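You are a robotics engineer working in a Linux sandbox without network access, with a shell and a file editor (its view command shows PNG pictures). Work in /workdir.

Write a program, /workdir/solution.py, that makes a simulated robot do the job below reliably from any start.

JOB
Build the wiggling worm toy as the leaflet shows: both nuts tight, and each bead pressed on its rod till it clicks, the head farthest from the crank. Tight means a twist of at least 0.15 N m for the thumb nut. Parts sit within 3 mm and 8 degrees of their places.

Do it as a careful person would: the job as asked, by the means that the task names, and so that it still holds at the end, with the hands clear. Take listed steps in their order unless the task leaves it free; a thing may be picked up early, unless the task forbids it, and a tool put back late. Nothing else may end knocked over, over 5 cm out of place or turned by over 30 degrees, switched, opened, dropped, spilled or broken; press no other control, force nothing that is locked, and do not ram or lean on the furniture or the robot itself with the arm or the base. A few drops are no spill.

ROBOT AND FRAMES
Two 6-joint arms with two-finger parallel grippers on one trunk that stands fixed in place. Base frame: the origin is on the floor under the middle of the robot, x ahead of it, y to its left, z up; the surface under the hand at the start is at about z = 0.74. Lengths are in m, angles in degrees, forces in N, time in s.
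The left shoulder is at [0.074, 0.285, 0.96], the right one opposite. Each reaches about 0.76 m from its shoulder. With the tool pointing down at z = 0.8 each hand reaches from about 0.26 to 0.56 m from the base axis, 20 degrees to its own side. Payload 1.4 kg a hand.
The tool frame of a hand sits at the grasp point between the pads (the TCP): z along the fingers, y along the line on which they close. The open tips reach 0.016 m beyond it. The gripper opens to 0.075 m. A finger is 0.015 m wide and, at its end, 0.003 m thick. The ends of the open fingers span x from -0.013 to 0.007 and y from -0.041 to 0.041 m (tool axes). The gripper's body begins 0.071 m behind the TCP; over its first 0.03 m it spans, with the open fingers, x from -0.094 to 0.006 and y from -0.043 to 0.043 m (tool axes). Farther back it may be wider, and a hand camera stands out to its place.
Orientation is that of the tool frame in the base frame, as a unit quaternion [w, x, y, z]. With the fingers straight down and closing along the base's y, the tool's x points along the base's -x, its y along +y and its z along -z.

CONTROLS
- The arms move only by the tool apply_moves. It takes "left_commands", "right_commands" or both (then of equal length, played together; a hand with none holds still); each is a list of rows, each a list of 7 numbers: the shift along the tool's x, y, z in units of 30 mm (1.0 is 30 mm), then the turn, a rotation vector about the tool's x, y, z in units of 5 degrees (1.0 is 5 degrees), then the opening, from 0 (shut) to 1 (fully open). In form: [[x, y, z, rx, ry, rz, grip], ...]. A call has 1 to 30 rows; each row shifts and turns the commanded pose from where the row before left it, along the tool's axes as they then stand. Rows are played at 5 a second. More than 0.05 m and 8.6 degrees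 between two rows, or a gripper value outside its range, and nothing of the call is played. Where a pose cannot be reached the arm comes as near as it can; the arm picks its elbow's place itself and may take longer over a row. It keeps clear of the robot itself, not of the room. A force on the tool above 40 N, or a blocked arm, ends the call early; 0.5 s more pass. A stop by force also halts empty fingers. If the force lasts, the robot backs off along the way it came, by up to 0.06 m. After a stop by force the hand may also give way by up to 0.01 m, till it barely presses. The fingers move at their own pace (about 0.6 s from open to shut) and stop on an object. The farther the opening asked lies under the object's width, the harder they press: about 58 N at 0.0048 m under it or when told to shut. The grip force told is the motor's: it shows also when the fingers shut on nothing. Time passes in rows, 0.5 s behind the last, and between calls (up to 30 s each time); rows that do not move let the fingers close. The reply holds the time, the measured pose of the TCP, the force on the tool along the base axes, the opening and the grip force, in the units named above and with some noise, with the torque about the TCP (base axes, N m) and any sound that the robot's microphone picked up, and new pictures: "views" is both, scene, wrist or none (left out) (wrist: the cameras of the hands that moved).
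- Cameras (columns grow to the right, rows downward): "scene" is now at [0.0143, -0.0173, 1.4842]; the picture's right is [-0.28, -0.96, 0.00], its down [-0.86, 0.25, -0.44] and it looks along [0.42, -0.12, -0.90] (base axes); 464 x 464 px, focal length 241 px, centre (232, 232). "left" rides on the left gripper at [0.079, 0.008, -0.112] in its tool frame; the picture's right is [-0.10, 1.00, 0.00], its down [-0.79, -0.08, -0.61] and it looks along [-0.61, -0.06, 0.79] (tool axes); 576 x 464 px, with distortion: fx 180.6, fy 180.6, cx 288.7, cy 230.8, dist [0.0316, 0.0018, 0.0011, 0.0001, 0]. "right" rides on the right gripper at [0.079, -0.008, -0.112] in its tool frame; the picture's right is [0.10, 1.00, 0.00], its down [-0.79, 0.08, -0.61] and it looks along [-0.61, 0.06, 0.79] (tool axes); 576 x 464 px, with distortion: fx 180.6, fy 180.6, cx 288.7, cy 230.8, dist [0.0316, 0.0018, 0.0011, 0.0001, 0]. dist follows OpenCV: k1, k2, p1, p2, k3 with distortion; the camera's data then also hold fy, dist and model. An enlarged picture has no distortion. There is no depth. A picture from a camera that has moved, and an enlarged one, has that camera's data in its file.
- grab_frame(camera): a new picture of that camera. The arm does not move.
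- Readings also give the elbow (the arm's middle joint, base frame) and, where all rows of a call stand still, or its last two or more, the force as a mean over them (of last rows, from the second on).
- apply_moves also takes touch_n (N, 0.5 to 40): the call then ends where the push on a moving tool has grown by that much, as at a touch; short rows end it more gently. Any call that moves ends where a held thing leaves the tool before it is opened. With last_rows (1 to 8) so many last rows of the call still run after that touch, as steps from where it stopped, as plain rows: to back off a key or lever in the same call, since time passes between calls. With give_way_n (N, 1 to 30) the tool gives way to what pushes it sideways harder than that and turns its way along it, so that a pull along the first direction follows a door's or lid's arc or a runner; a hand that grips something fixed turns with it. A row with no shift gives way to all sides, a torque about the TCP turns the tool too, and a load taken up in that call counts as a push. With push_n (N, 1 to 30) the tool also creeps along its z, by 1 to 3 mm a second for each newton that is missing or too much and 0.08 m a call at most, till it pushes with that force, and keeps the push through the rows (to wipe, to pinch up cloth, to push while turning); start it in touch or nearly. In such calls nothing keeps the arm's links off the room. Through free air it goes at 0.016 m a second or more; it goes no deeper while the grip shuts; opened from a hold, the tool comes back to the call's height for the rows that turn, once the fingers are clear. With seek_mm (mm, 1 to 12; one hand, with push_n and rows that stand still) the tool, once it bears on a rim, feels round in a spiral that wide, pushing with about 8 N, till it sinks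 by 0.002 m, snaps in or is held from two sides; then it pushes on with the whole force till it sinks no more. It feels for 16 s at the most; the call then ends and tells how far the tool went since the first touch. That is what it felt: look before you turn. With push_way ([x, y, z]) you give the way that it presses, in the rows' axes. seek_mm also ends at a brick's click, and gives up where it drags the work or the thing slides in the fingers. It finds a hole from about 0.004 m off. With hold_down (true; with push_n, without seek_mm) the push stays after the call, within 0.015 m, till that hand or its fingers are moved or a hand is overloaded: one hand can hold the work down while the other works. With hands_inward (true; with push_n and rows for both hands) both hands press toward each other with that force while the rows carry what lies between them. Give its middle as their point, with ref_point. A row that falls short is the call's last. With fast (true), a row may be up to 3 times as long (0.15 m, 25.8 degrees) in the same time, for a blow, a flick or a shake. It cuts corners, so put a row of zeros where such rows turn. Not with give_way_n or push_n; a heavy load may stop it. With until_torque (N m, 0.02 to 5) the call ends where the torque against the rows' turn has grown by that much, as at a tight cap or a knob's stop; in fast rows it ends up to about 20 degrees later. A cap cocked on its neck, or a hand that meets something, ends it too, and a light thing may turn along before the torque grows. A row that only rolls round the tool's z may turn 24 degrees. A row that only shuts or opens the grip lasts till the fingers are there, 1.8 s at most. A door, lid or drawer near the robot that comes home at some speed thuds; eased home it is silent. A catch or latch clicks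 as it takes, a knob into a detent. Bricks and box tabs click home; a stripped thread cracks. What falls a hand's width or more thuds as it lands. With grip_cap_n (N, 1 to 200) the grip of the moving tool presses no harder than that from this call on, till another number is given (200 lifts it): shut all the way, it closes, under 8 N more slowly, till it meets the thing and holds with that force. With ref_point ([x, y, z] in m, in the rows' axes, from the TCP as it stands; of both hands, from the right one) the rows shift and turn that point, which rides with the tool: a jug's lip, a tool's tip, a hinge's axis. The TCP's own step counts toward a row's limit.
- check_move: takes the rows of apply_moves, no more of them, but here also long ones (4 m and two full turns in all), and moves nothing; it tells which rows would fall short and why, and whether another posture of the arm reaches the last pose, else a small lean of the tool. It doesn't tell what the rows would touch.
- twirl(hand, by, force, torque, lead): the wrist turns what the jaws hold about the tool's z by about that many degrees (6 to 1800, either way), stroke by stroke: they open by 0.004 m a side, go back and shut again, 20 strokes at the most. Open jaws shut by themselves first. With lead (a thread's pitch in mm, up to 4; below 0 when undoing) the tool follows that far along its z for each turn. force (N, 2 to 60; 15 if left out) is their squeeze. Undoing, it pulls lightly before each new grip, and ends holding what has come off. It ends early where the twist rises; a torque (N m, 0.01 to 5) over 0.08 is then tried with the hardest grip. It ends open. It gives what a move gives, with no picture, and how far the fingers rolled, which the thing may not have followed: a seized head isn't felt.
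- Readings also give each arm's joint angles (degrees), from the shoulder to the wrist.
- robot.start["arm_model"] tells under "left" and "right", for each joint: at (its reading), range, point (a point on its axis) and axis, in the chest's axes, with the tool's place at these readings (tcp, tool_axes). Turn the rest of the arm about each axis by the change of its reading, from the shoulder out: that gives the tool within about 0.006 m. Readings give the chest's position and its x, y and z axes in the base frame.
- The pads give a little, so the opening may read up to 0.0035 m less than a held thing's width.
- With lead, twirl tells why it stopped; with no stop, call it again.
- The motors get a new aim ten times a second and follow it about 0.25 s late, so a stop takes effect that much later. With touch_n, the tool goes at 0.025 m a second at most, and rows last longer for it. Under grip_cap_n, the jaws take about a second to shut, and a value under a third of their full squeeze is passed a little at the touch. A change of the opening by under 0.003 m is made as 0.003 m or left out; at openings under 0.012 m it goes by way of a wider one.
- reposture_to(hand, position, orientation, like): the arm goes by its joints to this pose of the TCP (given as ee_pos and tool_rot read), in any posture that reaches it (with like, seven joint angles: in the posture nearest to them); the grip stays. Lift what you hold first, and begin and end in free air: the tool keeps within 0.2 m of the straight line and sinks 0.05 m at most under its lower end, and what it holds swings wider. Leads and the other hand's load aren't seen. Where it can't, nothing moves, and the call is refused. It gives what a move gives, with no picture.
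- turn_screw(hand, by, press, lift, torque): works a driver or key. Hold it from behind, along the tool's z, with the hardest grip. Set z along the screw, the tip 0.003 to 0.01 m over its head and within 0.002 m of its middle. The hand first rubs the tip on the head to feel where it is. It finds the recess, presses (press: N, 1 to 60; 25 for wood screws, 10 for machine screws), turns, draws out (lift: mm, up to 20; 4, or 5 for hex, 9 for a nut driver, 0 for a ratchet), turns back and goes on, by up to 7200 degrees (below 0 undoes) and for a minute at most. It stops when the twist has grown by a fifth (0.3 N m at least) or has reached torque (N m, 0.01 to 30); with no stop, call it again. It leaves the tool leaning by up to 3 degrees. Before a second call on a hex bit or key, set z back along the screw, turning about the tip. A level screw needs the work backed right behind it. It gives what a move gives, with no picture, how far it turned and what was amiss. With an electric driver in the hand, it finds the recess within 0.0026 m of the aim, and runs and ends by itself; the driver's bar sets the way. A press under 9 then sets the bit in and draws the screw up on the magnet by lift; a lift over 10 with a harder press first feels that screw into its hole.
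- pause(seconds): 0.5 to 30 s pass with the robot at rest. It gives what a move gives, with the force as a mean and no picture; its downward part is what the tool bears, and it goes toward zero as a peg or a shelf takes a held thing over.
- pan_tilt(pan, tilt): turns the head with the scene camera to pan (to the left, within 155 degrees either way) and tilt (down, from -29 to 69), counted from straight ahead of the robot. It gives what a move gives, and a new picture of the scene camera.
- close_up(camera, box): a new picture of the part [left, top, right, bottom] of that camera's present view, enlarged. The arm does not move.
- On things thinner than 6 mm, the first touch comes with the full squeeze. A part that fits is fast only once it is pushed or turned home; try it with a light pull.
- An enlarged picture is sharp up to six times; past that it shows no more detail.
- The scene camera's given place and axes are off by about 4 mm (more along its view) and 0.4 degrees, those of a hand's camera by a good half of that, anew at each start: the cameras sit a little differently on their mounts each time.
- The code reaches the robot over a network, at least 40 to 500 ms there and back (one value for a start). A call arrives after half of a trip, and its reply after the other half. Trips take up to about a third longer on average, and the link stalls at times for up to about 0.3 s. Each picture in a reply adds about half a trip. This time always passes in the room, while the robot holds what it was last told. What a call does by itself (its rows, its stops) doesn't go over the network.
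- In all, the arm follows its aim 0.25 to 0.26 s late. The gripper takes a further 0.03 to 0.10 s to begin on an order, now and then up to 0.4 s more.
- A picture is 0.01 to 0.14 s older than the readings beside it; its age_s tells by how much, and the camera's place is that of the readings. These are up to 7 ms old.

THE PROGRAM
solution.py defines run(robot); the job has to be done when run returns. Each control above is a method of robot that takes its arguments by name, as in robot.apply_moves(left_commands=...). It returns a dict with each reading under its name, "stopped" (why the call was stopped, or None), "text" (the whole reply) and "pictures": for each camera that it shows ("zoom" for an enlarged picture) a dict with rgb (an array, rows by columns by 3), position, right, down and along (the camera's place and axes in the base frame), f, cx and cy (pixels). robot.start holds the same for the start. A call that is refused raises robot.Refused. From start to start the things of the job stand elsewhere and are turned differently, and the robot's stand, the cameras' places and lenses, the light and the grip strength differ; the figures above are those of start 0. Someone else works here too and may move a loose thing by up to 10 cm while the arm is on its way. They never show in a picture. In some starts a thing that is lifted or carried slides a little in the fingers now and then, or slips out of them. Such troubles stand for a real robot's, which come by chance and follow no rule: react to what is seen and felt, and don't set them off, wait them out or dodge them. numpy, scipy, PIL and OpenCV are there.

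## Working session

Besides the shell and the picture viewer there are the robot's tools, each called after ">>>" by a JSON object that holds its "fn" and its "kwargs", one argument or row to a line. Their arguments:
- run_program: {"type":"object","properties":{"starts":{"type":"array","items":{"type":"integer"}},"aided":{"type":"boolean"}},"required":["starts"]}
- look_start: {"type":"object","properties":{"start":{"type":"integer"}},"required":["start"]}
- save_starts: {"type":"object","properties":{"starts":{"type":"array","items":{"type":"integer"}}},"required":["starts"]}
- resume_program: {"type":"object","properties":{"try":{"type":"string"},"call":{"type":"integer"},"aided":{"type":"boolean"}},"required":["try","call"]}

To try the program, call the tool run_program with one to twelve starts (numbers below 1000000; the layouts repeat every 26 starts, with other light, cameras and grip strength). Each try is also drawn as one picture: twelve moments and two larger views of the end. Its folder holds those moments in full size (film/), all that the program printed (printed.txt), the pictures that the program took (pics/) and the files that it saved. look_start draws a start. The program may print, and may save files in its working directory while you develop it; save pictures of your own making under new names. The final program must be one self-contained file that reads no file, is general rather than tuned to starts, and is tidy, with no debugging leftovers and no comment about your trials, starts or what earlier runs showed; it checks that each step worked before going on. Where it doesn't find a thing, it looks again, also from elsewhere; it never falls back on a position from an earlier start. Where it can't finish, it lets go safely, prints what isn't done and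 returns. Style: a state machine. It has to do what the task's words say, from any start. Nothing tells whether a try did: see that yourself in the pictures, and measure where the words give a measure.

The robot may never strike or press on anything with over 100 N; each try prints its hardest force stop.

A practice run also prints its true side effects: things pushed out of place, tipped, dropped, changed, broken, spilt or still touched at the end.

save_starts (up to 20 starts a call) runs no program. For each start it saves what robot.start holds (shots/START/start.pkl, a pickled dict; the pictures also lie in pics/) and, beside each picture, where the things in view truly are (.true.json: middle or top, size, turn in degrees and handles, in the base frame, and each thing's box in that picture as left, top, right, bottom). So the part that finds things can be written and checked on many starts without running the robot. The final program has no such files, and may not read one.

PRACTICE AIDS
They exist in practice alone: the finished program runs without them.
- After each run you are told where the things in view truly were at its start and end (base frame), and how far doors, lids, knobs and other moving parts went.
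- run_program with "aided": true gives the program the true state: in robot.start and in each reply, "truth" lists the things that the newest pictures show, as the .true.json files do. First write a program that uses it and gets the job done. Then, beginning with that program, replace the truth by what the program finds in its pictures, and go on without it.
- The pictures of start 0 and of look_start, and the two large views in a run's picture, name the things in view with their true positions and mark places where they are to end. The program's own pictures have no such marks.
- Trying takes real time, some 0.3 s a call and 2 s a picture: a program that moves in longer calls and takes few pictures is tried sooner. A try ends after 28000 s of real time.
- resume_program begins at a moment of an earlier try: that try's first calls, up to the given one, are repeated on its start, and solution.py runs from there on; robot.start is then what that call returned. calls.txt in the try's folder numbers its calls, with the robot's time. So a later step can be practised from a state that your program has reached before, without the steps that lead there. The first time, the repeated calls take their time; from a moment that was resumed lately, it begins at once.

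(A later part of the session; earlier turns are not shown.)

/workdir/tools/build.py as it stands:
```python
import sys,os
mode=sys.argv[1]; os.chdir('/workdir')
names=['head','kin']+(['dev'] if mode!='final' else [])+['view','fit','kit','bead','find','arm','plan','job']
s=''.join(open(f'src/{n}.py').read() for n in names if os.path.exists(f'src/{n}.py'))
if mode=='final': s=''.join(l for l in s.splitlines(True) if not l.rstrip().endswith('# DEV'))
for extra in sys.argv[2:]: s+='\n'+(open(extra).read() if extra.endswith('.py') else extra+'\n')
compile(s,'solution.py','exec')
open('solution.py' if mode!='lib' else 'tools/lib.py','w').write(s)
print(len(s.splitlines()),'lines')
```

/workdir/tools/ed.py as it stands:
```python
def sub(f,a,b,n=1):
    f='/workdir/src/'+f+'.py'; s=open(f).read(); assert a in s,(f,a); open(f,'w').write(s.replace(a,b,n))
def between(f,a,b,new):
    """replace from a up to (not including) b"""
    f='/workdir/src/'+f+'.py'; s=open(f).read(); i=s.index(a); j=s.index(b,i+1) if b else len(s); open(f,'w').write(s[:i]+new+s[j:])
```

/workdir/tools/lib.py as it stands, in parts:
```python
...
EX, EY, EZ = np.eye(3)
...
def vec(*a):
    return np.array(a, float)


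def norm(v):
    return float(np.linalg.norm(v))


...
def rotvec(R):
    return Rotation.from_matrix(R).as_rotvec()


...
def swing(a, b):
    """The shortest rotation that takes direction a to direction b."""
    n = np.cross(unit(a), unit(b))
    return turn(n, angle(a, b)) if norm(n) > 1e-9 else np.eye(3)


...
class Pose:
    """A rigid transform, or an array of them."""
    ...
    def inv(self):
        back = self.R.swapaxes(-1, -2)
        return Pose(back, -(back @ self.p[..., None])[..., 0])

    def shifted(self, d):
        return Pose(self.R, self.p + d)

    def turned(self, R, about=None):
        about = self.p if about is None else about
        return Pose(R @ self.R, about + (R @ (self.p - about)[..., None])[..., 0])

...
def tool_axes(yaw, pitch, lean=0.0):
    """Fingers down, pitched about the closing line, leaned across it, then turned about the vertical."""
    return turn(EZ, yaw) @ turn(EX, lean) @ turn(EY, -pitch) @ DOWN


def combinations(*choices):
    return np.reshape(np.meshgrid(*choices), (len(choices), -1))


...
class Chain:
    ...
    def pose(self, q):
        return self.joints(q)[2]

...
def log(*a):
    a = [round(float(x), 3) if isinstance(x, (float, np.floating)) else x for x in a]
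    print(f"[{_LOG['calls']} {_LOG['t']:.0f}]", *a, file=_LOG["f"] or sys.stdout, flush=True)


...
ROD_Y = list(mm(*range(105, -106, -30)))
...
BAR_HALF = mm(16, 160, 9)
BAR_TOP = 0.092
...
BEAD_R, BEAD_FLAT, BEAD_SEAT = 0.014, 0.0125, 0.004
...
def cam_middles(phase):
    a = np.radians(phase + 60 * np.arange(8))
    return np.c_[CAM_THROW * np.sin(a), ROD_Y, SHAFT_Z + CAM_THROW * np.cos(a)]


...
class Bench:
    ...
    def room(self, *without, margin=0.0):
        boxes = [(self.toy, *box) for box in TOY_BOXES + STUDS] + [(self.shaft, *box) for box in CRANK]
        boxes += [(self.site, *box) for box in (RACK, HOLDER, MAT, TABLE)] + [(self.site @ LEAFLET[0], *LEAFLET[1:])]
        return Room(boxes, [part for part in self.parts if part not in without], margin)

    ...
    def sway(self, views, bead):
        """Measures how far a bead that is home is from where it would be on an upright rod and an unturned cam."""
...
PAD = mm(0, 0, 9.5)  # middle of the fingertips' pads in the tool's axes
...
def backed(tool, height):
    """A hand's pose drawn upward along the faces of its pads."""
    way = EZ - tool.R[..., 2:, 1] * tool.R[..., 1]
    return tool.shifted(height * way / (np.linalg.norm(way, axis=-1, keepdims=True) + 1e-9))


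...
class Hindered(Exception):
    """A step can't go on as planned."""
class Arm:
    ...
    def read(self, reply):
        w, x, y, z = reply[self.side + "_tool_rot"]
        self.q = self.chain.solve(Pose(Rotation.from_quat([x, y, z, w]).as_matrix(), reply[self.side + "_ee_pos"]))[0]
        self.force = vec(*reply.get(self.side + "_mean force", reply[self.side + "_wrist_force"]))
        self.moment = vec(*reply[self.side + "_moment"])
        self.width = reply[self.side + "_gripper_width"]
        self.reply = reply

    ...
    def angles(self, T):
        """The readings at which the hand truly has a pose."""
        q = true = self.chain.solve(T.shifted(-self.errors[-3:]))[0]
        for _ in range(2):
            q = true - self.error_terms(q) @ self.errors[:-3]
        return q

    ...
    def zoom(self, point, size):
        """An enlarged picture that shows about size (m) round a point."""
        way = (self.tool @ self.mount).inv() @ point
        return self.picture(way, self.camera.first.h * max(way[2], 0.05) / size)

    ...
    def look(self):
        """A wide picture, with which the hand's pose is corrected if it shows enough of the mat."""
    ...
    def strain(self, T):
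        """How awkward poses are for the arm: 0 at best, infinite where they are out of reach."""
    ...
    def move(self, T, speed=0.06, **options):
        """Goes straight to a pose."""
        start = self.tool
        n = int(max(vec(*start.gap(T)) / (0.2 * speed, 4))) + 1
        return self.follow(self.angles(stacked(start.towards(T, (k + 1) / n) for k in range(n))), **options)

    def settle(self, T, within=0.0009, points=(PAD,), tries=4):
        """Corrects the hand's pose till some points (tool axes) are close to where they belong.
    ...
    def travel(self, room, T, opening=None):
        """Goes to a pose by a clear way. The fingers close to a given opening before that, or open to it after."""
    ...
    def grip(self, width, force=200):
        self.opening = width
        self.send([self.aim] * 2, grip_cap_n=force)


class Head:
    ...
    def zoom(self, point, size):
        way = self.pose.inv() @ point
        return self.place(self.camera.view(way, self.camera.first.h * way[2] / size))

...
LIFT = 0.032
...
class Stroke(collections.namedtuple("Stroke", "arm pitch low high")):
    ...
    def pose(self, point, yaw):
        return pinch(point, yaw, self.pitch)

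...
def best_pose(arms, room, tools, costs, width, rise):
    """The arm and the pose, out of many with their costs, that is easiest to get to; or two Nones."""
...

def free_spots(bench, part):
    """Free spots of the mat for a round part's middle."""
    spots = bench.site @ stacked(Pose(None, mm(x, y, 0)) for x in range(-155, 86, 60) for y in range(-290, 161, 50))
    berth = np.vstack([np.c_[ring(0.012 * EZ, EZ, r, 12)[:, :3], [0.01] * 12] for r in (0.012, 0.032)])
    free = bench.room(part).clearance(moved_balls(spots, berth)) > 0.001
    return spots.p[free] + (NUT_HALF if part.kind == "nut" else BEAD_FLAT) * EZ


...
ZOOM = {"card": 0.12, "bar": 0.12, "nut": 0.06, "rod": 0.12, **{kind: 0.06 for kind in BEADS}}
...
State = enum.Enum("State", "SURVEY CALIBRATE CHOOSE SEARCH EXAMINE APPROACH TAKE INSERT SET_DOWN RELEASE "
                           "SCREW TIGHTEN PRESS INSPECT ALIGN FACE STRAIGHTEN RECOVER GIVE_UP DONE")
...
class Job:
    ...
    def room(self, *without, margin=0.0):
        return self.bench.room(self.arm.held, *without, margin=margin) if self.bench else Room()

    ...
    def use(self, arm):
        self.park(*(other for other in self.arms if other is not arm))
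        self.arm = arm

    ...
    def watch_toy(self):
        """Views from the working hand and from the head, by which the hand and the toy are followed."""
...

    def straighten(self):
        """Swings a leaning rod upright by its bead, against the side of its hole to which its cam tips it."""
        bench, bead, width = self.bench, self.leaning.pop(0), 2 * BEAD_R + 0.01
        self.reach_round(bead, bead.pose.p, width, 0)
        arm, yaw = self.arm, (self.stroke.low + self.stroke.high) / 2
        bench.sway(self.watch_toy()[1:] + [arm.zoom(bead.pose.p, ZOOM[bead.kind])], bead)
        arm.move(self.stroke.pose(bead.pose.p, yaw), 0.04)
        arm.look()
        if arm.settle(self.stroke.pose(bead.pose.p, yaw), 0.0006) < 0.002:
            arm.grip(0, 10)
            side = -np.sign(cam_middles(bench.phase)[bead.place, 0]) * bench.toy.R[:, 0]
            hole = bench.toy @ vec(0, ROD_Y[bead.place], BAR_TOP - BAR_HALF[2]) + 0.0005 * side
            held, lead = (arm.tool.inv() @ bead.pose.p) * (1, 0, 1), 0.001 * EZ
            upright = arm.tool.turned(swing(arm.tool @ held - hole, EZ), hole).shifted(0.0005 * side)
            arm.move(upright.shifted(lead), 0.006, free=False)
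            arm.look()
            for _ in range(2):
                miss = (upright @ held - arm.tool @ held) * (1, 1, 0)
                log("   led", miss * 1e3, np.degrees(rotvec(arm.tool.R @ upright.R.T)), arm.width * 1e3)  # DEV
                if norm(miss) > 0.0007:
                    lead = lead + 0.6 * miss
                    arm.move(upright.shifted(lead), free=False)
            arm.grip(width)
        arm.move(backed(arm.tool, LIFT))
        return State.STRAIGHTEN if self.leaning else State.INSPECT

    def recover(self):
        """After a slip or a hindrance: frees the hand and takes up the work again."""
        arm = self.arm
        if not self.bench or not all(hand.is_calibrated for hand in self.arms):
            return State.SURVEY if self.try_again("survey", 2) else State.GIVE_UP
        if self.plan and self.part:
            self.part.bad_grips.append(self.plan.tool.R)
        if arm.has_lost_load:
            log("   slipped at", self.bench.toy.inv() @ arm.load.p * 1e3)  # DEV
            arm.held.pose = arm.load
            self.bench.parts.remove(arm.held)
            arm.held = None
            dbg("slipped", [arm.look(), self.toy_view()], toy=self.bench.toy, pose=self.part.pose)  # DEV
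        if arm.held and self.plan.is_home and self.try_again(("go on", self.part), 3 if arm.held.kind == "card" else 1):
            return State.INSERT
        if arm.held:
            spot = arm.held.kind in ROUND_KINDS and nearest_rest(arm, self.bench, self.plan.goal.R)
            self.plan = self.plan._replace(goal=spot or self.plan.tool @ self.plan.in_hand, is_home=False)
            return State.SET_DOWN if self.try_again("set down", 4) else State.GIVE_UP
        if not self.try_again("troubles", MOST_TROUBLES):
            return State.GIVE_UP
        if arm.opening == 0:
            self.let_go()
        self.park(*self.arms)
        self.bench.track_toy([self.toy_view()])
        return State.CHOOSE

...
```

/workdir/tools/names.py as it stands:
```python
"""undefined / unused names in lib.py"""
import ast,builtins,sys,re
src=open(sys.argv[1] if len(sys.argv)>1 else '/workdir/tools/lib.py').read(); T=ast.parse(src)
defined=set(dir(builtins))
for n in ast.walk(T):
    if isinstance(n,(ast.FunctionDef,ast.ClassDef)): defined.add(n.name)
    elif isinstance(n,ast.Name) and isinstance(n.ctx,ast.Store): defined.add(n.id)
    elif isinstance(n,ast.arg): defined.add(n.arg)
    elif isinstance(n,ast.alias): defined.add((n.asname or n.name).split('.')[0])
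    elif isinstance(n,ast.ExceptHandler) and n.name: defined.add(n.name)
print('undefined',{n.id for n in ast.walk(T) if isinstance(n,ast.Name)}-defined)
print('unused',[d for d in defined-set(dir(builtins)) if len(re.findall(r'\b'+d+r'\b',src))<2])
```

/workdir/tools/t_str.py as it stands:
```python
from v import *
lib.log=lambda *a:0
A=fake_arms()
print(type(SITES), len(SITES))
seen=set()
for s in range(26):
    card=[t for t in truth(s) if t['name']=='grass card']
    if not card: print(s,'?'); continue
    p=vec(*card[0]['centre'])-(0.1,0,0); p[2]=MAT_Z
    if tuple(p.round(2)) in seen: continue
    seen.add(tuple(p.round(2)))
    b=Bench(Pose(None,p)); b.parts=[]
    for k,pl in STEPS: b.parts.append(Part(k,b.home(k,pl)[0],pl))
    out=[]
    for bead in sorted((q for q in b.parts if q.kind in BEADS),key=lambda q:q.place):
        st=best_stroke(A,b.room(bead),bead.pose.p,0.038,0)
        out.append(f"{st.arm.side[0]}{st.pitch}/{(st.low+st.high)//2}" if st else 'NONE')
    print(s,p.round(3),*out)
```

```bash
cd /workdir/tools; cat > e1.py <<'EOF'
from ed import *
between('job','    def straighten(self):','    def recover(self):','''    def straighten(self):
        """Swings a leaning rod upright by its bead, against the side of its hole to which its cam tips it."""
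        bench, bead, width = self.bench, self.leaning.pop(0), 2 * BEAD_R + 0.01
        aside = -0.0005 * np.sign(cam_middles(bench.phase)[bead.place, 0]) * bench.toy.R[:, 0]

        def swung(tool, middle):
            hole = bench.toy @ vec(0, ROD_Y[bead.place], BAR_TOP - BAR_HALF[2]) + aside
            return tool.turned(swing(middle - hole, EZ), hole).shifted(aside)

        tools, costs = bead_grips(bead.pose.p)
        costs += np.minimum(*(arm.strain(swung(tools, bead.pose.p)) for arm in self.arms))
        arm, tool = best_pose(self.arms, self.room(bead), tools, costs, width, LIFT)
        if arm is None:
            raise Hindered("no hand can grip the bead")
        self.use(arm)
        log("   straighten", bead.place, arm.side, arm.angles(tool).round())  # DEV
        arm.travel(self.room(), backed(tool, LIFT), width)
        bench.sway(self.watch_toy()[1:] + [arm.zoom(bead.pose.p, ZOOM[bead.kind])], bead)
        tool = tool.shifted(bead.pose.p - tool @ PAD)
        arm.move(tool, 0.04)
        arm.look()
        if arm.settle(tool, 0.0006) < 0.002:
            arm.grip(0, 10)
            held, lead = (arm.tool.inv() @ bead.pose.p) * (1, 0, 1), 0.001 * EZ
            upright = swung(arm.tool, arm.tool @ held)
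            arm.move(upright.shifted(lead), 0.006, free=False)
            arm.look()
            for _ in range(2):
                miss = (upright @ held - arm.tool @ held) * (1, 1, 0)
                log("   led", miss * 1e3, np.degrees(rotvec(arm.tool.R @ upright.R.T)), arm.width * 1e3)  # DEV
                if norm(miss) > 0.0007:
                    lead = lead + 0.6 * miss
                    arm.move(upright.shifted(lead), free=False)
            arm.grip(width)
        arm.move(backed(arm.tool, LIFT))
        return State.STRAIGHTEN if self.leaning else State.INSPECT

''')
sub('plan','def free_spots(','''def bead_grips(point):
    """Poses of a hand that pinches a bead at a point from above, and their costs."""
    yaws, pitches, leans = combinations(range(0, 360, 10), range(10, 47, 6), range(-30, 31, 6))
    return Pose(tool_axes(yaws, pitches, leans), point) @ Pose(None, -PAD), ((pitches - 26) / 20) ** 2 + (leans / 18) ** 2


def free_spots(''')
EOF
python3 e1.py; cd ..; python3 tools/build.py lib; cd tools; python3 - <<'EOF'
s=open('t_str.py').read()
i=s.index("        st=best_stroke"); j=s.index("    print(s,p")
s=s[:i]+'''        hole=b.toy@vec(0,ROD_Y[bead.place],.083); mid=bead.pose.p-.0045*EX
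        tools,costs=bead_grips(mid); costs+=np.minimum(*(a.strain(tools.turned(swing(mid-hole,EZ),hole)) for a in A))
        import time; t0=time.time(); a,T=best_pose(A,b.room(bead),tools,costs,.038,LIFT)
        out.append(f"{a.side[0]}{np.degrees(np.arcsin(-T.R[2,:2])).round()}{time.time()-t0:.1f}" if a else 'NONE')
'''+s[j:]
open('t_str.py','w').write(s)
EOF
python3 t_str.py
```

```text
2637 lines
<class 'list'> 12
0 [ 0.36 -0.06  0.75] l[22.  0.]0.0 r[28.  0.]0.0 r[22.  0.]0.0 r[22. -0.]0.0 r[22. -0.]0.0 r[22. -0.]0.0 r[22.  0.]0.0 r[22. -0.]0.0
1 [ 0.51 -0.11  0.75] l[34.  0.]0.0 r[28.  6.]0.0 r[28.  6.]0.0 r[22.  6.]0.0 r[22.  6.]0.1 r[22.  6.]0.0 r[22.  6.]0.0 r[28.  6.]0.0
2 [ 0.46 -0.06  0.75] l[28.  0.]0.0 r[28.  6.]0.0 r[28.  6.]0.0 r[22.  6.]0.0 r[22.  6.]0.0 r[22.  6.]0.0 r[22.  6.]0.0 r[28.  0.]0.0
4 [0.51 0.04 0.75] l[28. -0.]0.0 l[22. -6.]0.0 l[22. -6.]0.0 l[22. -6.]0.0 l[28. -6.]0.0 l[28. -6.]0.0 r[28.  6.]0.0 r[28.  0.]0.0
7 [ 0.46 -0.01  0.75] l[28.  0.]0.0 l[22. -6.]0.0 r[28.  6.]0.0 l[22. -6.]0.0 l[28. -6.]0.0 r[22.  6.]0.0 r[22.  6.]0.0 r[28.  0.]0.0
8 [0.41 0.04 0.75] l[22.  0.]0.0 l[22. -6.]0.0 l[22.  0.]0.0 l[22. -6.]0.0 l[28.  0.]0.0 l[28.  0.]0.0 r[28.  0.]0.0 r[28.  0.]0.0
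9 [ 0.56 -0.06  0.75] l[34. -6.]0.0 r[33. 12.]0.0 r[33. 12.]0.0 r[27. 12.]0.0 r[27. 12.]0.0 r[28.  6.]0.0 r[28.  6.]0.0 r[28.  6.]0.0
11 [ 0.41 -0.06  0.75] l[28.  0.]0.0 r[28.  0.]0.0 r[28.  0.]0.0 r[22.  6.]0.0 r[22. -0.]0.0 r[22.  6.]0.0 r[22.  0.]0.0 r[22. -0.]0.0
12 [ 0.51 -0.06  0.75] l[28. -0.]0.0 r[28.  6.]0.0 r[28.  6.]0.0 r[22.  6.]0.0 r[22.  6.]0.0 r[22.  6.]0.0 r[22.  6.]0.0 r[28.  0.]0.0
13 [0.51 0.09 0.75] l[28. -0.]0.0 l[22. -6.]0.0 l[22. -6.]0.0 l[22. -6.]0.0 l[28. -6.]0.0 l[28. -6.]0.0 l[28. -6.]0.0 r[28.  6.]0.0
14 [ 0.41 -0.11  0.75] l[28.  0.]0.0 r[28.  0.]0.0 r[22.  0.]0.0 r[22.  6.]0.0 r[22. -0.]0.0 r[22.  0.]0.0 r[22.  0.]0.0 r[22. -0.]0.0
18 [ 0.56 -0.01  0.75] l[28. -6.]0.0 l[ 27. -12.]0.0 l[ 27. -12.]0.1 l[ 33. -12.]0.0 r[33. 12.]0.1 r[27. 12.]0.0 r[28.  6.]0.0 r[28.  6.]0.0
23 [ 0.46 -0.11  0.75] l[28.  0.]0.0 r[28.  6.]0.0 r[28.  6.]0.0 r[22.  6.]0.0 r[22.  6.]0.1 r[22.  6.]0.0 r[22.  6.]0.0 r[28.  0.]0.0
25 [ 0.41 -0.01  0.75] l[22.  0.]0.0 l[22. -6.]0.0 r[28.  0.]0.0 l[22. -6.]0.0 l[28.  0.]0.0 r[22.  6.]0.0 r[22.  0.]0.0 r[28.  0.]0.0
```

```bash
cd /workdir; python3 tools/build.py dev && python3 tools/names.py; cp -r src src_037
```

```text
2637 lines
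undefined set()
unused ['persistent_id', 'approach', '__call__', 'give_up', 'set_down', 'tighten', '__matmul__', 'recover', 'choose', 'screw', 'persistent_load', 'release', 'calibrate', '__getitem__', '__getattr__']
```

>>> {"fn": "run_program", "kwargs": {
  "starts": [130,131,132,134,136,138,142,143,146,147,151,155],
  "aided": true
}}

```text
start 130: the program ran to its end; ended at 578 s after 362 calls; force stops 0; side effects: none; picture: runs/037_start130/film.png
truly, at the start (base frame, m): guide bar middle [0.215, -0.063, 0.758], turned -90.0 degrees; grass card middle [0.46, -0.063, 0.773], turned -90.0 degrees; push rod middle [0.27, 0.204, 0.791], turned -90.0 degrees; push rod middle [0.32, 0.204, 0.791], turned -90.0 degrees; push rod middle [0.37, 0.204, 0.791], turned -90.0 degrees; push rod middle [0.42, 0.204, 0.791], turned -90.0 degrees; push rod middle [0.27, 0.156, 0.791], turned -90.0 degrees; push rod middle [0.32, 0.156, 0.791], turned -90.0 degrees; push rod middle [0.37, 0.156, 0.791], turned -90.0 degrees; push rod middle [0.42, 0.156, 0.791], turned -90.0 degrees; thumb nut middle [0.277, -0.093, 0.755], turned 32.0 degrees; thumb nut middle [0.184, -0.257, 0.755], turned -65.0 degrees; head bead middle [0.346, -0.449, 0.753], turned 133.0 degrees; body bead middle [0.261, -0.27, 0.762], turned 123.0 degrees; body bead middle [0.43, -0.363, 0.762], turned -90.0 degrees; body bead middle [0.285, -0.16, 0.762], turned 21.0 degrees
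truly, at the end (base frame, m): guide bar middle [0.358, -0.06, 0.832], turned -89.0 degrees; grass card middle [0.326, -0.06, 0.784], turned -89.0 degrees; push rod middle [0.27, 0.204, 0.791], turned -90.0 degrees; push rod middle [0.32, 0.204, 0.791], turned -90.0 degrees; push rod middle [0.37, 0.204, 0.791], turned -90.0 degrees; push rod middle [0.42, 0.204, 0.791], turned -90.0 degrees; push rod middle [0.27, 0.156, 0.791], turned -90.0 degrees; push rod middle [0.32, 0.156, 0.791], turned -90.0 degrees; push rod middle [0.37, 0.156, 0.791], turned -90.0 degrees; thumb nut middle [0.355, 0.086, 0.847], turned 54.0 degrees; thumb nut middle [0.184, -0.257, 0.755], turned -65.0 degrees; head bead middle [0.346, -0.449, 0.753], turned 133.0 degrees; body bead middle [0.261, -0.27, 0.762], turned 123.0 degrees; body bead middle [0.43, -0.363, 0.762], turned -90.0 degrees; body bead middle [0.285, -0.16, 0.762], turned 21.0 degrees; body bead middle [0.46, -0.409, 0.753], turned 78.0 degrees
Not done: thumb nut 2, push rod 8, push rod 7, push rod 6, push rod 5, push rod 4, push rod 3, push rod 2, push rod 1, grey bead on rod 2, grey bead on rod 4, grey bead on rod 6, grey bead on rod 8, blue bead on rod 3, blue bead on rod 5, blue bead on rod 7, head on rod 1

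start 131: the program ran to its end; ended at 2150 s after 1625 calls; force stops 0; side effects: none; picture: runs/037_start131/film.png
truly, at the start (base frame, m): guide bar middle [0.364, -0.057, 0.758], turned 88.0 degrees; grass card middle [0.61, -0.113, 0.773], turned -90.0 degrees; push rod middle [0.42, 0.154, 0.791], turned -90.0 degrees; push rod middle [0.47, 0.154, 0.791], turned -90.0 degrees; push rod middle [0.52, 0.154, 0.791], turned -90.0 degrees; push rod middle [0.57, 0.154, 0.791], turned -90.0 degrees; push rod middle [0.42, 0.106, 0.791], turned -90.0 degrees; push rod middle [0.47, 0.106, 0.791], turned -90.0 degrees; push rod middle [0.52, 0.106, 0.791], turned -90.0 degrees; push rod middle [0.57, 0.106, 0.791], turned -90.0 degrees; thumb nut middle [0.428, -0.23, 0.755], turned -89.0 degrees; thumb nut middle [0.307, -0.227, 0.752], turned -8.0 degrees; head bead middle [0.607, -0.423, 0.762], turned 87.0 degrees; body bead middle [0.421, -0.121, 0.762], turned -6.0 degrees; body bead middle [0.668, -0.415, 0.762], turned -148.0 degrees; body bead middle [0.406, -0.303, 0.762], turned -75.0 degrees
truly, at the end (base frame, m): guide bar middle [0.542, -0.08, 0.832], turned 95.0 degrees; grass card middle [0.51, -0.083, 0.784], turned -84.0 degrees; push rod middle [0.547, -0.124, 0.854], turned -129.0 degrees; push rod middle [0.544, -0.096, 0.848], turned -123.0 degrees; push rod middle [0.537, -0.036, 0.848], turned -112.0 degrees; push rod middle [0.541, -0.065, 0.845], turned -119.0 degrees; push rod middle [0.551, -0.185, 0.854], turned -130.0 degrees; push rod middle [0.548, -0.155, 0.857], turned -127.0 degrees; push rod middle [0.533, 0.024, 0.857], turned 13.0 degrees; push rod middle [0.534, -0.005, 0.854], turned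 -79.0 degrees; thumb nut middle [0.528, 0.066, 0.847], turned -126.0 degrees; thumb nut middle [0.556, -0.225, 0.847], turned -148.0 degrees; head bead middle [0.533, 0.025, 0.897], turned -80.0 degrees; body bead middle [0.534, -0.004, 0.894], turned -12.0 degrees; body bead middle [0.546, -0.155, 0.897], turned -49.0 degrees; body bead middle [0.547, -0.124, 0.894], turned -67.0 degrees
tighten: the nut isn't tight yet
tighten: the nut isn't tight yet
The toy is built.

start 132: the program ran to its end; ended at 2389 s after 1545 calls; force stops 0; side effects: none; picture: runs/037_start132/film.png
truly, at the start (base frame, m): guide bar middle [0.315, -0.063, 0.758], turned -90.0 degrees; grass card middle [0.56, -0.063, 0.773], turned -90.0 degrees; push rod middle [0.37, 0.204, 0.791], turned -90.0 degrees; push rod middle [0.42, 0.204, 0.791], turned -90.0 degrees; push rod middle [0.47, 0.204, 0.791], turned -90.0 degrees; push rod middle [0.52, 0.204, 0.791], turned -90.0 degrees; push rod middle [0.37, 0.156, 0.791], turned -90.0 degrees; push rod middle [0.42, 0.156, 0.791], turned -90.0 degrees; push rod middle [0.47, 0.156, 0.791], turned -90.0 degrees; push rod middle [0.52, 0.156, 0.791], turned -90.0 degrees; thumb nut middle [0.257, 0.048, 0.752], turned -163.0 degrees; thumb nut middle [0.252, -0.164, 0.746], turned 134.0 degrees; head bead middle [0.575, -0.445, 0.753], turned -39.0 degrees; body bead middle [0.279, -0.302, 0.762], turned 29.0 degrees; body bead middle [0.53, -0.363, 0.762], turned -90.0 degrees; body bead middle [0.363, -0.223, 0.762], turned -81.0 degrees
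truly, at the end (base frame, m): guide bar middle [0.449, -0.056, 0.832], turned -90.0 degrees; grass card middle [0.418, -0.056, 0.784], turned -90.0 degrees; push rod middle [0.449, 0.049, 0.857], turned -9.0 degrees; push rod middle [0.449, 0.018, 0.854], turned -105.0 degrees; push rod middle [0.45, -0.041, 0.846], turned -109.0 degrees; push rod middle [0.45, -0.102, 0.854], turned -115.0 degrees; push rod middle [0.448, -0.161, 0.854], turned -135.0 degrees; push rod middle [0.449, -0.012, 0.848], turned -92.0 degrees; push rod middle [0.45, -0.071, 0.848], turned -118.0 degrees; push rod middle [0.448, -0.131, 0.857], turned -119.0 degrees; thumb nut middle [0.45, 0.09, 0.847], turned 121.0 degrees; thumb nut middle [0.449, -0.202, 0.847], turned 125.0 degrees; head bead middle [0.449, 0.049, 0.897], turned -89.0 degrees; body bead middle [0.45, -0.103, 0.894], turned 142.0 degrees; body bead middle [0.447, -0.012, 0.888], turned 3.0 degrees; body bead middle [0.447, 0.018, 0.894], turned -49.0 degrees
take: something is in the fingers' way
The toy is built.

start 134: the program ran to its end; ended at 2125 s after 1697 calls; force stops 0; side effects: none; picture: runs/037_start134/film.png
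truly, at the start (base frame, m): guide bar middle [0.306, 0.125, 0.755], turned -90.0 degrees; grass card middle [0.61, 0.037, 0.773], turned -90.0 degrees; push rod middle [0.42, 0.304, 0.791], turned -90.0 degrees; push rod middle [0.47, 0.304, 0.791], turned -90.0 degrees; push rod middle [0.52, 0.304, 0.791], turned -90.0 degrees; push rod middle [0.57, 0.304, 0.791], turned -90.0 degrees; push rod middle [0.42, 0.256, 0.791], turned -90.0 degrees; push rod middle [0.47, 0.256, 0.791], turned -90.0 degrees; push rod middle [0.52, 0.256, 0.791], turned -90.0 degrees; push rod middle [0.57, 0.256, 0.791], turned -90.0 degrees; thumb nut middle [0.427, -0.027, 0.755], turned -107.0 degrees; thumb nut middle [0.357, -0.099, 0.755], turned 82.0 degrees; head bead middle [0.553, -0.309, 0.753], turned -49.0 degrees; body bead middle [0.423, 0.044, 0.762], turned -41.0 degrees; body bead middle [0.58, -0.263, 0.762], turned -90.0 degrees; body bead middle [0.403, -0.222, 0.762], turned 77.0 degrees
truly, at the end (base frame, m): guide bar middle [0.51, 0.039, 0.832], turned -89.0 degrees; grass card middle [0.477, 0.039, 0.784], turned -89.0 degrees; push rod middle [0.508, 0.114, 0.854], turned -104.0 degrees; push rod middle [0.509, 0.054, 0.845], turned -105.0 degrees; push rod middle [0.51, -0.006, 0.854], turned -116.0 degrees; push rod middle [0.51, -0.067, 0.854], turned -135.0 degrees; push rod middle [0.509, 0.144, 0.857], turned -163.0 degrees; push rod middle [0.509, 0.084, 0.848], turned -105.0 degrees; push rod middle [0.51, 0.024, 0.848], turned -105.0 degrees; push rod middle [0.511, -0.036, 0.857], turned -116.0 degrees; thumb nut middle [0.51, -0.107, 0.847], turned 129.0 degrees; thumb nut middle [0.508, 0.185, 0.847], turned 116.0 degrees; head bead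 middle [0.51, 0.144, 0.897], turned -91.0 degrees; body bead middle [0.507, 0.115, 0.894], turned -22.0 degrees; body bead middle [0.509, 0.083, 0.888], turned -15.0 degrees; body bead middle [0.508, -0.067, 0.894], turned 106.0 degrees
take: something is in the fingers' way
The toy is built.

start 136: the program ran to its end; ended at 2208 s after 1830 calls; force stops 0; side effects: none; picture: runs/037_start136/film.png
truly, at the start (base frame, m): guide bar middle [0.353, -0.019, 0.758], turned 89.0 degrees; grass card middle [0.61, -0.113, 0.773], turned -90.0 degrees; push rod middle [0.42, 0.154, 0.791], turned -90.0 degrees; push rod middle [0.47, 0.154, 0.791], turned -90.0 degrees; push rod middle [0.52, 0.154, 0.791], turned -90.0 degrees; push rod middle [0.57, 0.154, 0.791], turned -90.0 degrees; push rod middle [0.42, 0.106, 0.791], turned -90.0 degrees; push rod middle [0.47, 0.106, 0.791], turned -90.0 degrees; push rod middle [0.52, 0.106, 0.791], turned -90.0 degrees; push rod middle [0.57, 0.106, 0.791], turned -90.0 degrees; thumb nut middle [0.32, -0.22, 0.755], turned 172.0 degrees; thumb nut middle [0.433, -0.054, 0.755], turned 30.0 degrees; head bead middle [0.632, -0.485, 0.753], turned -167.0 degrees; body bead middle [0.334, -0.313, 0.762], turned -31.0 degrees; body bead middle [0.58, -0.413, 0.762], turned -90.0 degrees; body bead middle [0.43, -0.134, 0.762], turned -114.0 degrees
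truly, at the end (base frame, m): guide bar middle [0.544, -0.097, 0.832], turned 93.0 degrees; grass card middle [0.512, -0.099, 0.784], turned -87.0 degrees; push rod middle [0.547, -0.142, 0.854], turned -129.0 degrees; push rod middle [0.537, 0.007, 0.857], turned 122.0 degrees; push rod middle [0.538, -0.023, 0.854], turned -102.0 degrees; push rod middle [0.54, -0.053, 0.848], turned -116.0 degrees; push rod middle [0.549, -0.202, 0.854], turned -120.0 degrees; push rod middle [0.549, -0.172, 0.857], turned -132.0 degrees; push rod middle [0.545, -0.112, 0.848], turned -101.0 degrees; push rod middle [0.543, -0.083, 0.845], turned -104.0 degrees; thumb nut middle [0.551, -0.243, 0.847], turned 132.0 degrees; thumb nut middle [0.535, 0.049, 0.847], turned -13.0 degrees; head bead middle [0.535, 0.007, 0.897], turned -87.0 degrees; body bead middle [0.548, -0.142, 0.894], turned 34.0 degrees; body bead middle [0.539, -0.053, 0.888], turned 1.0 degrees; body bead middle [0.537, -0.023, 0.894], turned -95.0 degrees
take: something is in the fingers' way
The toy is built.

start 138: the program ran to its end; ended at 1929 s after 1412 calls; force stops 0; side effects: none; picture: runs/037_start138/film.png
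truly, at the start (base frame, m): guide bar middle [0.265, 0.094, 0.758], turned -93.0 degrees; grass card middle [0.51, 0.037, 0.773], turned -90.0 degrees; push rod middle [0.32, 0.304, 0.791], turned -90.0 degrees; push rod middle [0.37, 0.304, 0.791], turned -90.0 degrees; push rod middle [0.42, 0.304, 0.791], turned -90.0 degrees; push rod middle [0.47, 0.304, 0.791], turned -90.0 degrees; push rod middle [0.32, 0.256, 0.791], turned -90.0 degrees; push rod middle [0.37, 0.256, 0.791], turned -90.0 degrees; push rod middle [0.42, 0.256, 0.791], turned -90.0 degrees; push rod middle [0.47, 0.256, 0.791], turned -90.0 degrees; thumb nut middle [0.209, 0.084, 0.753], turned 101.0 degrees; thumb nut middle [0.276, -0.137, 0.755], turned 62.0 degrees; head bead middle [0.222, -0.357, 0.753], turned 164.0 degrees; body bead middle [0.59, -0.22, 0.762], turned -93.0 degrees; body bead middle [0.48, -0.263, 0.762], turned -90.0 degrees; body bead middle [0.196, -0.195, 0.753], turned 111.0 degrees
truly, at the end (base frame, m): guide bar middle [0.399, 0.033, 0.832], turned -91.0 degrees; grass card middle [0.368, 0.035, 0.784], turned -91.0 degrees; push rod middle [0.4, 0.138, 0.857], turned 144.0 degrees; push rod middle [0.398, 0.049, 0.845], turned -107.0 degrees; push rod middle [0.398, -0.012, 0.854], turned -124.0 degrees; push rod middle [0.396, -0.071, 0.855], turned -136.0 degrees; push rod middle [0.401, 0.107, 0.854], turned -106.0 degrees; push rod middle [0.399, 0.078, 0.849], turned -106.0 degrees; push rod middle [0.399, 0.018, 0.848], turned -106.0 degrees; push rod middle [0.396, -0.042, 0.857], turned -138.0 degrees; thumb nut middle [0.397, -0.112, 0.847], turned -38.0 degrees; thumb nut middle [0.402, 0.18, 0.847], turned 113.0 degrees; head bead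 middle [0.4, 0.139, 0.897], turned -90.0 degrees; body bead middle [0.399, -0.013, 0.893], turned -91.0 degrees; body bead middle [0.395, -0.042, 0.897], turned -20.0 degrees; body bead middle [0.395, -0.071, 0.894], turned 52.0 degrees
The toy is built.

start 142: the program ran to its end; ended at 1834 s after 1403 calls; force stops 0; side effects: none; picture: runs/037_start142/film.png
truly, at the start (base frame, m): guide bar middle [0.365, -0.063, 0.758], turned -90.0 degrees; grass card middle [0.61, -0.063, 0.773], turned -90.0 degrees; push rod middle [0.42, 0.204, 0.791], turned -90.0 degrees; push rod middle [0.47, 0.204, 0.791], turned -90.0 degrees; push rod middle [0.52, 0.204, 0.791], turned -90.0 degrees; push rod middle [0.57, 0.204, 0.791], turned -90.0 degrees; push rod middle [0.42, 0.156, 0.791], turned -90.0 degrees; push rod middle [0.47, 0.156, 0.791], turned -90.0 degrees; push rod middle [0.52, 0.156, 0.791], turned -90.0 degrees; push rod middle [0.57, 0.156, 0.791], turned -90.0 degrees; thumb nut middle [0.432, -0.183, 0.755], turned 19.0 degrees; thumb nut middle [0.421, 0.033, 0.755], turned -139.0 degrees; body bead middle [0.472, -0.353, 0.762], turned -37.0 degrees; body bead middle [0.679, -0.364, 0.762], turned 81.0 degrees; body bead middle [0.331, -0.303, 0.762], turned -13.0 degrees; body bead middle [0.321, -0.392, 0.762], turned -66.0 degrees
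truly, at the end (base frame, m): guide bar middle [0.5, -0.056, 0.832], turned -93.0 degrees; grass card middle [0.468, -0.054, 0.784], turned -93.0 degrees; push rod middle [0.506, 0.049, 0.857], turned -57.0 degrees; push rod middle [0.505, 0.018, 0.855], turned -108.0 degrees; push rod middle [0.501, -0.012, 0.849], turned -108.0 degrees; push rod middle [0.499, -0.071, 0.848], turned -108.0 degrees; push rod middle [0.494, -0.161, 0.854], turned -108.0 degrees; push rod middle [0.497, -0.131, 0.857], turned -124.0 degrees; push rod middle [0.498, -0.101, 0.854], turned -135.0 degrees; push rod middle [0.501, -0.041, 0.845], turned -109.0 degrees; thumb nut middle [0.493, -0.201, 0.847], turned -12.0 degrees; thumb nut middle [0.507, 0.09, 0.847], turned -143.0 degrees; head bead middle [0.507, 0.049, 0.897], turned -93.0 degrees; body bead middle [0.507, 0.018, 0.894], turned 7.0 degrees; body bead middle [0.499, -0.071, 0.887], turned 163.0 degrees; body bead middle [0.498, -0.101, 0.893], turned 14.0 degrees
The toy is built.

start 143: the program ran to its end; ended at 2067 s after 1511 calls; force stops 0; side effects: none; picture: runs/037_start143/film.png
truly, at the start (base frame, m): guide bar middle [0.365, 0.087, 0.758], turned -90.0 degrees; grass card middle [0.61, 0.087, 0.773], turned -90.0 degrees; push rod middle [0.42, 0.354, 0.791], turned -90.0 degrees; push rod middle [0.47, 0.354, 0.791], turned -90.0 degrees; push rod middle [0.52, 0.354, 0.791], turned -90.0 degrees; push rod middle [0.57, 0.354, 0.791], turned -90.0 degrees; push rod middle [0.42, 0.306, 0.791], turned -90.0 degrees; push rod middle [0.47, 0.306, 0.791], turned -90.0 degrees; push rod middle [0.52, 0.306, 0.791], turned -90.0 degrees; push rod middle [0.57, 0.306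, 0.791], turned -90.0 degrees; thumb nut middle [0.422, 0.142, 0.755], turned -82.0 degrees; thumb nut middle [0.335, -0.176, 0.755], turned -22.0 degrees; head bead middle [0.523, -0.261, 0.753], turned -144.0 degrees; body bead middle [0.413, 0.059, 0.762], turned 121.0 degrees; body bead middle [0.58, -0.213, 0.762], turned -90.0 degrees; body bead middle [0.446, -0.177, 0.762], turned -127.0 degrees
truly, at the end (base frame, m): guide bar middle [0.51, 0.085, 0.832], turned -90.0 degrees; grass card middle [0.478, 0.085, 0.784], turned -89.0 degrees; push rod middle [0.51, 0.19, 0.857], turned -52.0 degrees; push rod middle [0.511, 0.1, 0.845], turned -125.0 degrees; push rod middle [0.511, 0.04, 0.855], turned -105.0 degrees; push rod middle [0.509, 0.129, 0.848], turned -105.0 degrees; push rod middle [0.509, 0.16, 0.854], turned -105.0 degrees; push rod middle [0.511, 0.07, 0.849], turned -103.0 degrees; push rod middle [0.51, 0.01, 0.857], turned -116.0 degrees; push rod middle [0.51, -0.021, 0.853], turned -117.0 degrees; thumb nut middle [0.512, -0.061, 0.847], turned -166.0 degrees; thumb nut middle [0.509, 0.231, 0.847], turned 25.0 degrees; head bead middle [0.51, 0.19, 0.897], turned -89.0 degrees; body bead middle [0.509, 0.16, 0.893], turned 103.0 degrees; body bead middle [0.509, 0.129, 0.887], turned -44.0 degrees; body bead middle [0.511, 0.04, 0.894], turned -98.0 degrees
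The toy is built.

start 146: the program ran to its end; ended at 2011 s after 1343 calls; force stops 0; side effects: none; picture: runs/037_start146/film.png
truly, at the start (base frame, m): guide bar middle [0.265, 0.037, 0.758], turned -90.0 degrees; grass card middle [0.51, 0.037, 0.773], turned -90.0 degrees; push rod middle [0.32, 0.304, 0.791], turned -90.0 degrees; push rod middle [0.37, 0.304, 0.791], turned -90.0 degrees; push rod middle [0.42, 0.304, 0.791], turned -90.0 degrees; push rod middle [0.47, 0.304, 0.791], turned -90.0 degrees; push rod middle [0.32, 0.256, 0.791], turned -90.0 degrees; push rod middle [0.37, 0.256, 0.791], turned -90.0 degrees; push rod middle [0.42, 0.256, 0.791], turned -90.0 degrees; push rod middle [0.47, 0.256, 0.791], turned -90.0 degrees; thumb nut middle [0.207, 0.048, 0.752], turned -117.0 degrees; thumb nut middle [0.412, -0.213, 0.755], turned -91.0 degrees; head bead middle [0.457, -0.329, 0.753], turned -79.0 degrees; body bead middle [0.23, -0.215, 0.762], turned 33.0 degrees; body bead middle [0.542, -0.266, 0.762], turned -177.0 degrees; body bead middle [0.378, -0.16, 0.762], turned 72.0 degrees
truly, at the end (base frame, m): guide bar middle [0.402, 0.036, 0.832], turned -91.0 degrees; grass card middle [0.371, 0.036, 0.784], turned -91.0 degrees; push rod middle [0.404, 0.141, 0.857], turned -68.0 degrees; push rod middle [0.403, 0.082, 0.849], turned -106.0 degrees; push rod middle [0.402, -0.01, 0.854], turned -129.0 degrees; push rod middle [0.399, -0.069, 0.855], turned -136.0 degrees; push rod middle [0.403, 0.11, 0.855], turned -96.0 degrees; push rod middle [0.402, 0.05, 0.845], turned -102.0 degrees; push rod middle [0.402, 0.02, 0.848], turned -106.0 degrees; push rod middle [0.4, -0.039, 0.857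], turned -126.0 degrees; thumb nut middle [0.4, -0.11, 0.847], turned -52.0 degrees; thumb nut middle [0.405, 0.182, 0.847], turned -53.0 degrees; head bead middle [0.403, 0.141, 0.897], turned -91.0 degrees; body bead middle [0.401, -0.012, 0.893], turned 51.0 degrees; body bead middle [0.403, 0.082, 0.888], turned -86.0 degrees; body bead middle [0.398, -0.069, 0.894], turned 141.0 degrees
insert: the right arm can't get where it has to
insert: the right arm can't get where it has to
The toy is built.

start 147: the program ran to its end; ended at 2501 s after 1886 calls; force stops 0; side effects: none; picture: runs/037_start147/film.png
truly, at the start (base frame, m): guide bar middle [0.365, -0.063, 0.758], turned -90.0 degrees; grass card middle [0.61, -0.063, 0.773], turned -90.0 degrees; push rod middle [0.42, 0.204, 0.791], turned -90.0 degrees; push rod middle [0.47, 0.204, 0.791], turned -90.0 degrees; push rod middle [0.52, 0.204, 0.791], turned -90.0 degrees; push rod middle [0.57, 0.204, 0.791], turned -90.0 degrees; push rod middle [0.42, 0.156, 0.791], turned -90.0 degrees; push rod middle [0.47, 0.156, 0.791], turned -90.0 degrees; push rod middle [0.52, 0.156, 0.791], turned -90.0 degrees; push rod middle [0.57, 0.156, 0.791], turned -90.0 degrees; thumb nut middle [0.419, 0.04, 0.755], turned -108.0 degrees; thumb nut middle [0.41, -0.206, 0.755], turned 5.0 degrees; head bead middle [0.457, -0.409, 0.753], turned -133.0 degrees; body bead middle [0.324, -0.26, 0.762], turned 131.0 degrees; body bead middle [0.58, -0.363, 0.762], turned -90.0 degrees; body bead middle [0.483, -0.256, 0.762], turned 172.0 degrees
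truly, at the end (base frame, m): guide bar middle [0.507, -0.064, 0.832], turned -91.0 degrees; grass card middle [0.476, -0.062, 0.784], turned -91.0 degrees; push rod middle [0.507, -0.139, 0.857], turned -136.0 degrees; push rod middle [0.508, 0.012, 0.855], turned -105.0 degrees; push rod middle [0.507, -0.018, 0.849], turned -106.0 degrees; push rod middle [0.508, -0.079, 0.848], turned -113.0 degrees; push rod middle [0.51, 0.041, 0.857], turned -145.0 degrees; push rod middle [0.506, -0.169, 0.855], turned -136.0 degrees; push rod middle [0.507, -0.11, 0.854], turned -115.0 degrees; push rod middle [0.508, -0.048, 0.845], turned -104.0 degrees; thumb nut middle [0.509, 0.083, 0.847], turned -166.0 degrees; thumb nut middle [0.506, -0.209, 0.847], turned -8.0 degrees; head bead middle [0.511, 0.041, 0.897], turned -92.0 degrees; body bead middle [0.508, 0.012, 0.894], turned 130.0 degrees; body bead middle [0.506, -0.019, 0.888], turned -17.0 degrees; body bead middle [0.51, -0.048, 0.885], turned -156.0 degrees
take: something is in the fingers' way
insert: the right arm can't get where it has to
insert: the right arm can't get where it has to
The toy is built.

start 151: the program ran to its end; ended at 2089 s after 1787 calls; force stops 1, the hardest at 40 N; side effects: none; picture: runs/037_start151/film.png
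truly, at the start (base frame, m): guide bar middle [0.365, -0.063, 0.758], turned -90.0 degrees; grass card middle [0.61, -0.063, 0.773], turned -90.0 degrees; push rod middle [0.42, 0.204, 0.791], turned -90.0 degrees; push rod middle [0.47, 0.204, 0.791], turned -90.0 degrees; push rod middle [0.52, 0.204, 0.791], turned -90.0 degrees; push rod middle [0.57, 0.204, 0.791], turned -90.0 degrees; push rod middle [0.42, 0.156, 0.791], turned -90.0 degrees; push rod middle [0.47, 0.156, 0.791], turned -90.0 degrees; push rod middle [0.52, 0.156, 0.791], turned -90.0 degrees; push rod middle [0.57, 0.156, 0.791], turned -90.0 degrees; thumb nut middle [0.309, -0.089, 0.753], turned -167.0 degrees; thumb nut middle [0.639, -0.336, 0.755], turned -122.0 degrees; head bead middle [0.628, -0.384, 0.762], turned 65.0 degrees; body bead middle [0.418, -0.205, 0.762], turned -166.0 degrees; body bead middle [0.338, -0.352, 0.762], turned -105.0 degrees; body bead middle [0.385, -0.363, 0.762], turned -90.0 degrees
truly, at the end (base frame, m): guide bar middle [0.506, -0.064, 0.832], turned -92.0 degrees; grass card middle [0.474, -0.062, 0.784], turned -92.0 degrees; push rod middle [0.51, 0.042, 0.857], turned 12.0 degrees; push rod middle [0.508, 0.01, 0.855], turned -109.0 degrees; push rod middle [0.507, -0.019, 0.849], turned -111.0 degrees; push rod middle [0.506, -0.079, 0.848], turned -127.0 degrees; push rod middle [0.502, -0.169, 0.854], turned -119.0 degrees; push rod middle [0.504, -0.139, 0.857], turned -128.0 degrees; push rod middle [0.506, -0.108, 0.854], turned -137.0 degrees; push rod middle [0.506, -0.048, 0.845], turned -107.0 degrees; thumb nut middle [0.502, -0.209, 0.847], turned 37.0 degrees; thumb nut middle [0.51, 0.083, 0.847], turned -97.0 degrees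; head bead middle [0.511, 0.042, 0.897], turned -93.0 degrees; body bead middle [0.508, 0.009, 0.894], turned -138.0 degrees; body bead middle [0.505, -0.139, 0.897], turned -17.0 degrees; body bead middle [0.508, -0.108, 0.893], turned -56.0 degrees
insert: the right arm can't get where it has to
take: the part has slipped from the fingers
Not sure to be done: rod 6 leans

start 155: the program ran to its end; ended at 2352 s after 1761 calls; force stops 0; side effects: none; picture: runs/037_start155/film.png
truly, at the start (base frame, m): guide bar middle [0.265, -0.013, 0.758], turned -90.0 degrees; grass card middle [0.51, -0.013, 0.773], turned -90.0 degrees; push rod middle [0.32, 0.254, 0.791], turned -90.0 degrees; push rod middle [0.37, 0.254, 0.791], turned -90.0 degrees; push rod middle [0.42, 0.254, 0.791], turned -90.0 degrees; push rod middle [0.47, 0.254, 0.791], turned -90.0 degrees; push rod middle [0.32, 0.206, 0.791], turned -90.0 degrees; push rod middle [0.37, 0.206, 0.791], turned -90.0 degrees; push rod middle [0.42, 0.206, 0.791], turned -90.0 degrees; push rod middle [0.47, 0.206, 0.791], turned -90.0 degrees; thumb nut middle [0.208, 0.057, 0.752], turned -77.0 degrees; thumb nut middle [0.243, -0.209, 0.755], turned 153.0 degrees; head bead middle [0.392, -0.376, 0.753], turned -179.0 degrees; body bead middle [0.314, -0.164, 0.762], turned -29.0 degrees; body bead middle [0.48, -0.313, 0.762], turned -90.0 degrees; body bead middle [0.253, -0.291, 0.762], turned 151.0 degrees
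truly, at the end (base frame, m): guide bar middle [0.405, -0.017, 0.832], turned -91.0 degrees; grass card middle [0.373, -0.015, 0.784], turned -91.0 degrees; push rod middle [0.408, 0.088, 0.857], turned 29.0 degrees; push rod middle [0.405, 0.028, 0.848], turned -107.0 degrees; push rod middle [0.405, -0.032, 0.848], turned -134.0 degrees; push rod middle [0.404, -0.091, 0.857], turned -137.0 degrees; push rod middle [0.406, 0.058, 0.854], turned -106.0 degrees; push rod middle [0.405, -0.002, 0.845], turned -89.0 degrees; push rod middle [0.404, -0.062, 0.854], turned -105.0 degrees; push rod middle [0.402, -0.121, 0.855], turned -119.0 degrees; thumb nut middle [0.401, -0.162, 0.847], turned 153.0 degrees; thumb nut middle [0.408, 0.13, 0.847], turned -144.0 degrees; head bead middle [0.409, 0.088, 0.897], turned -93.0 degrees; body bead middle [0.406, 0.057, 0.894], turned -25.0 degrees; body bead middle [0.404, -0.032, 0.887], turned -17.0 degrees; body bead middle [0.404, -0.063, 0.893], turned 180.0 degrees
The toy is built.
```

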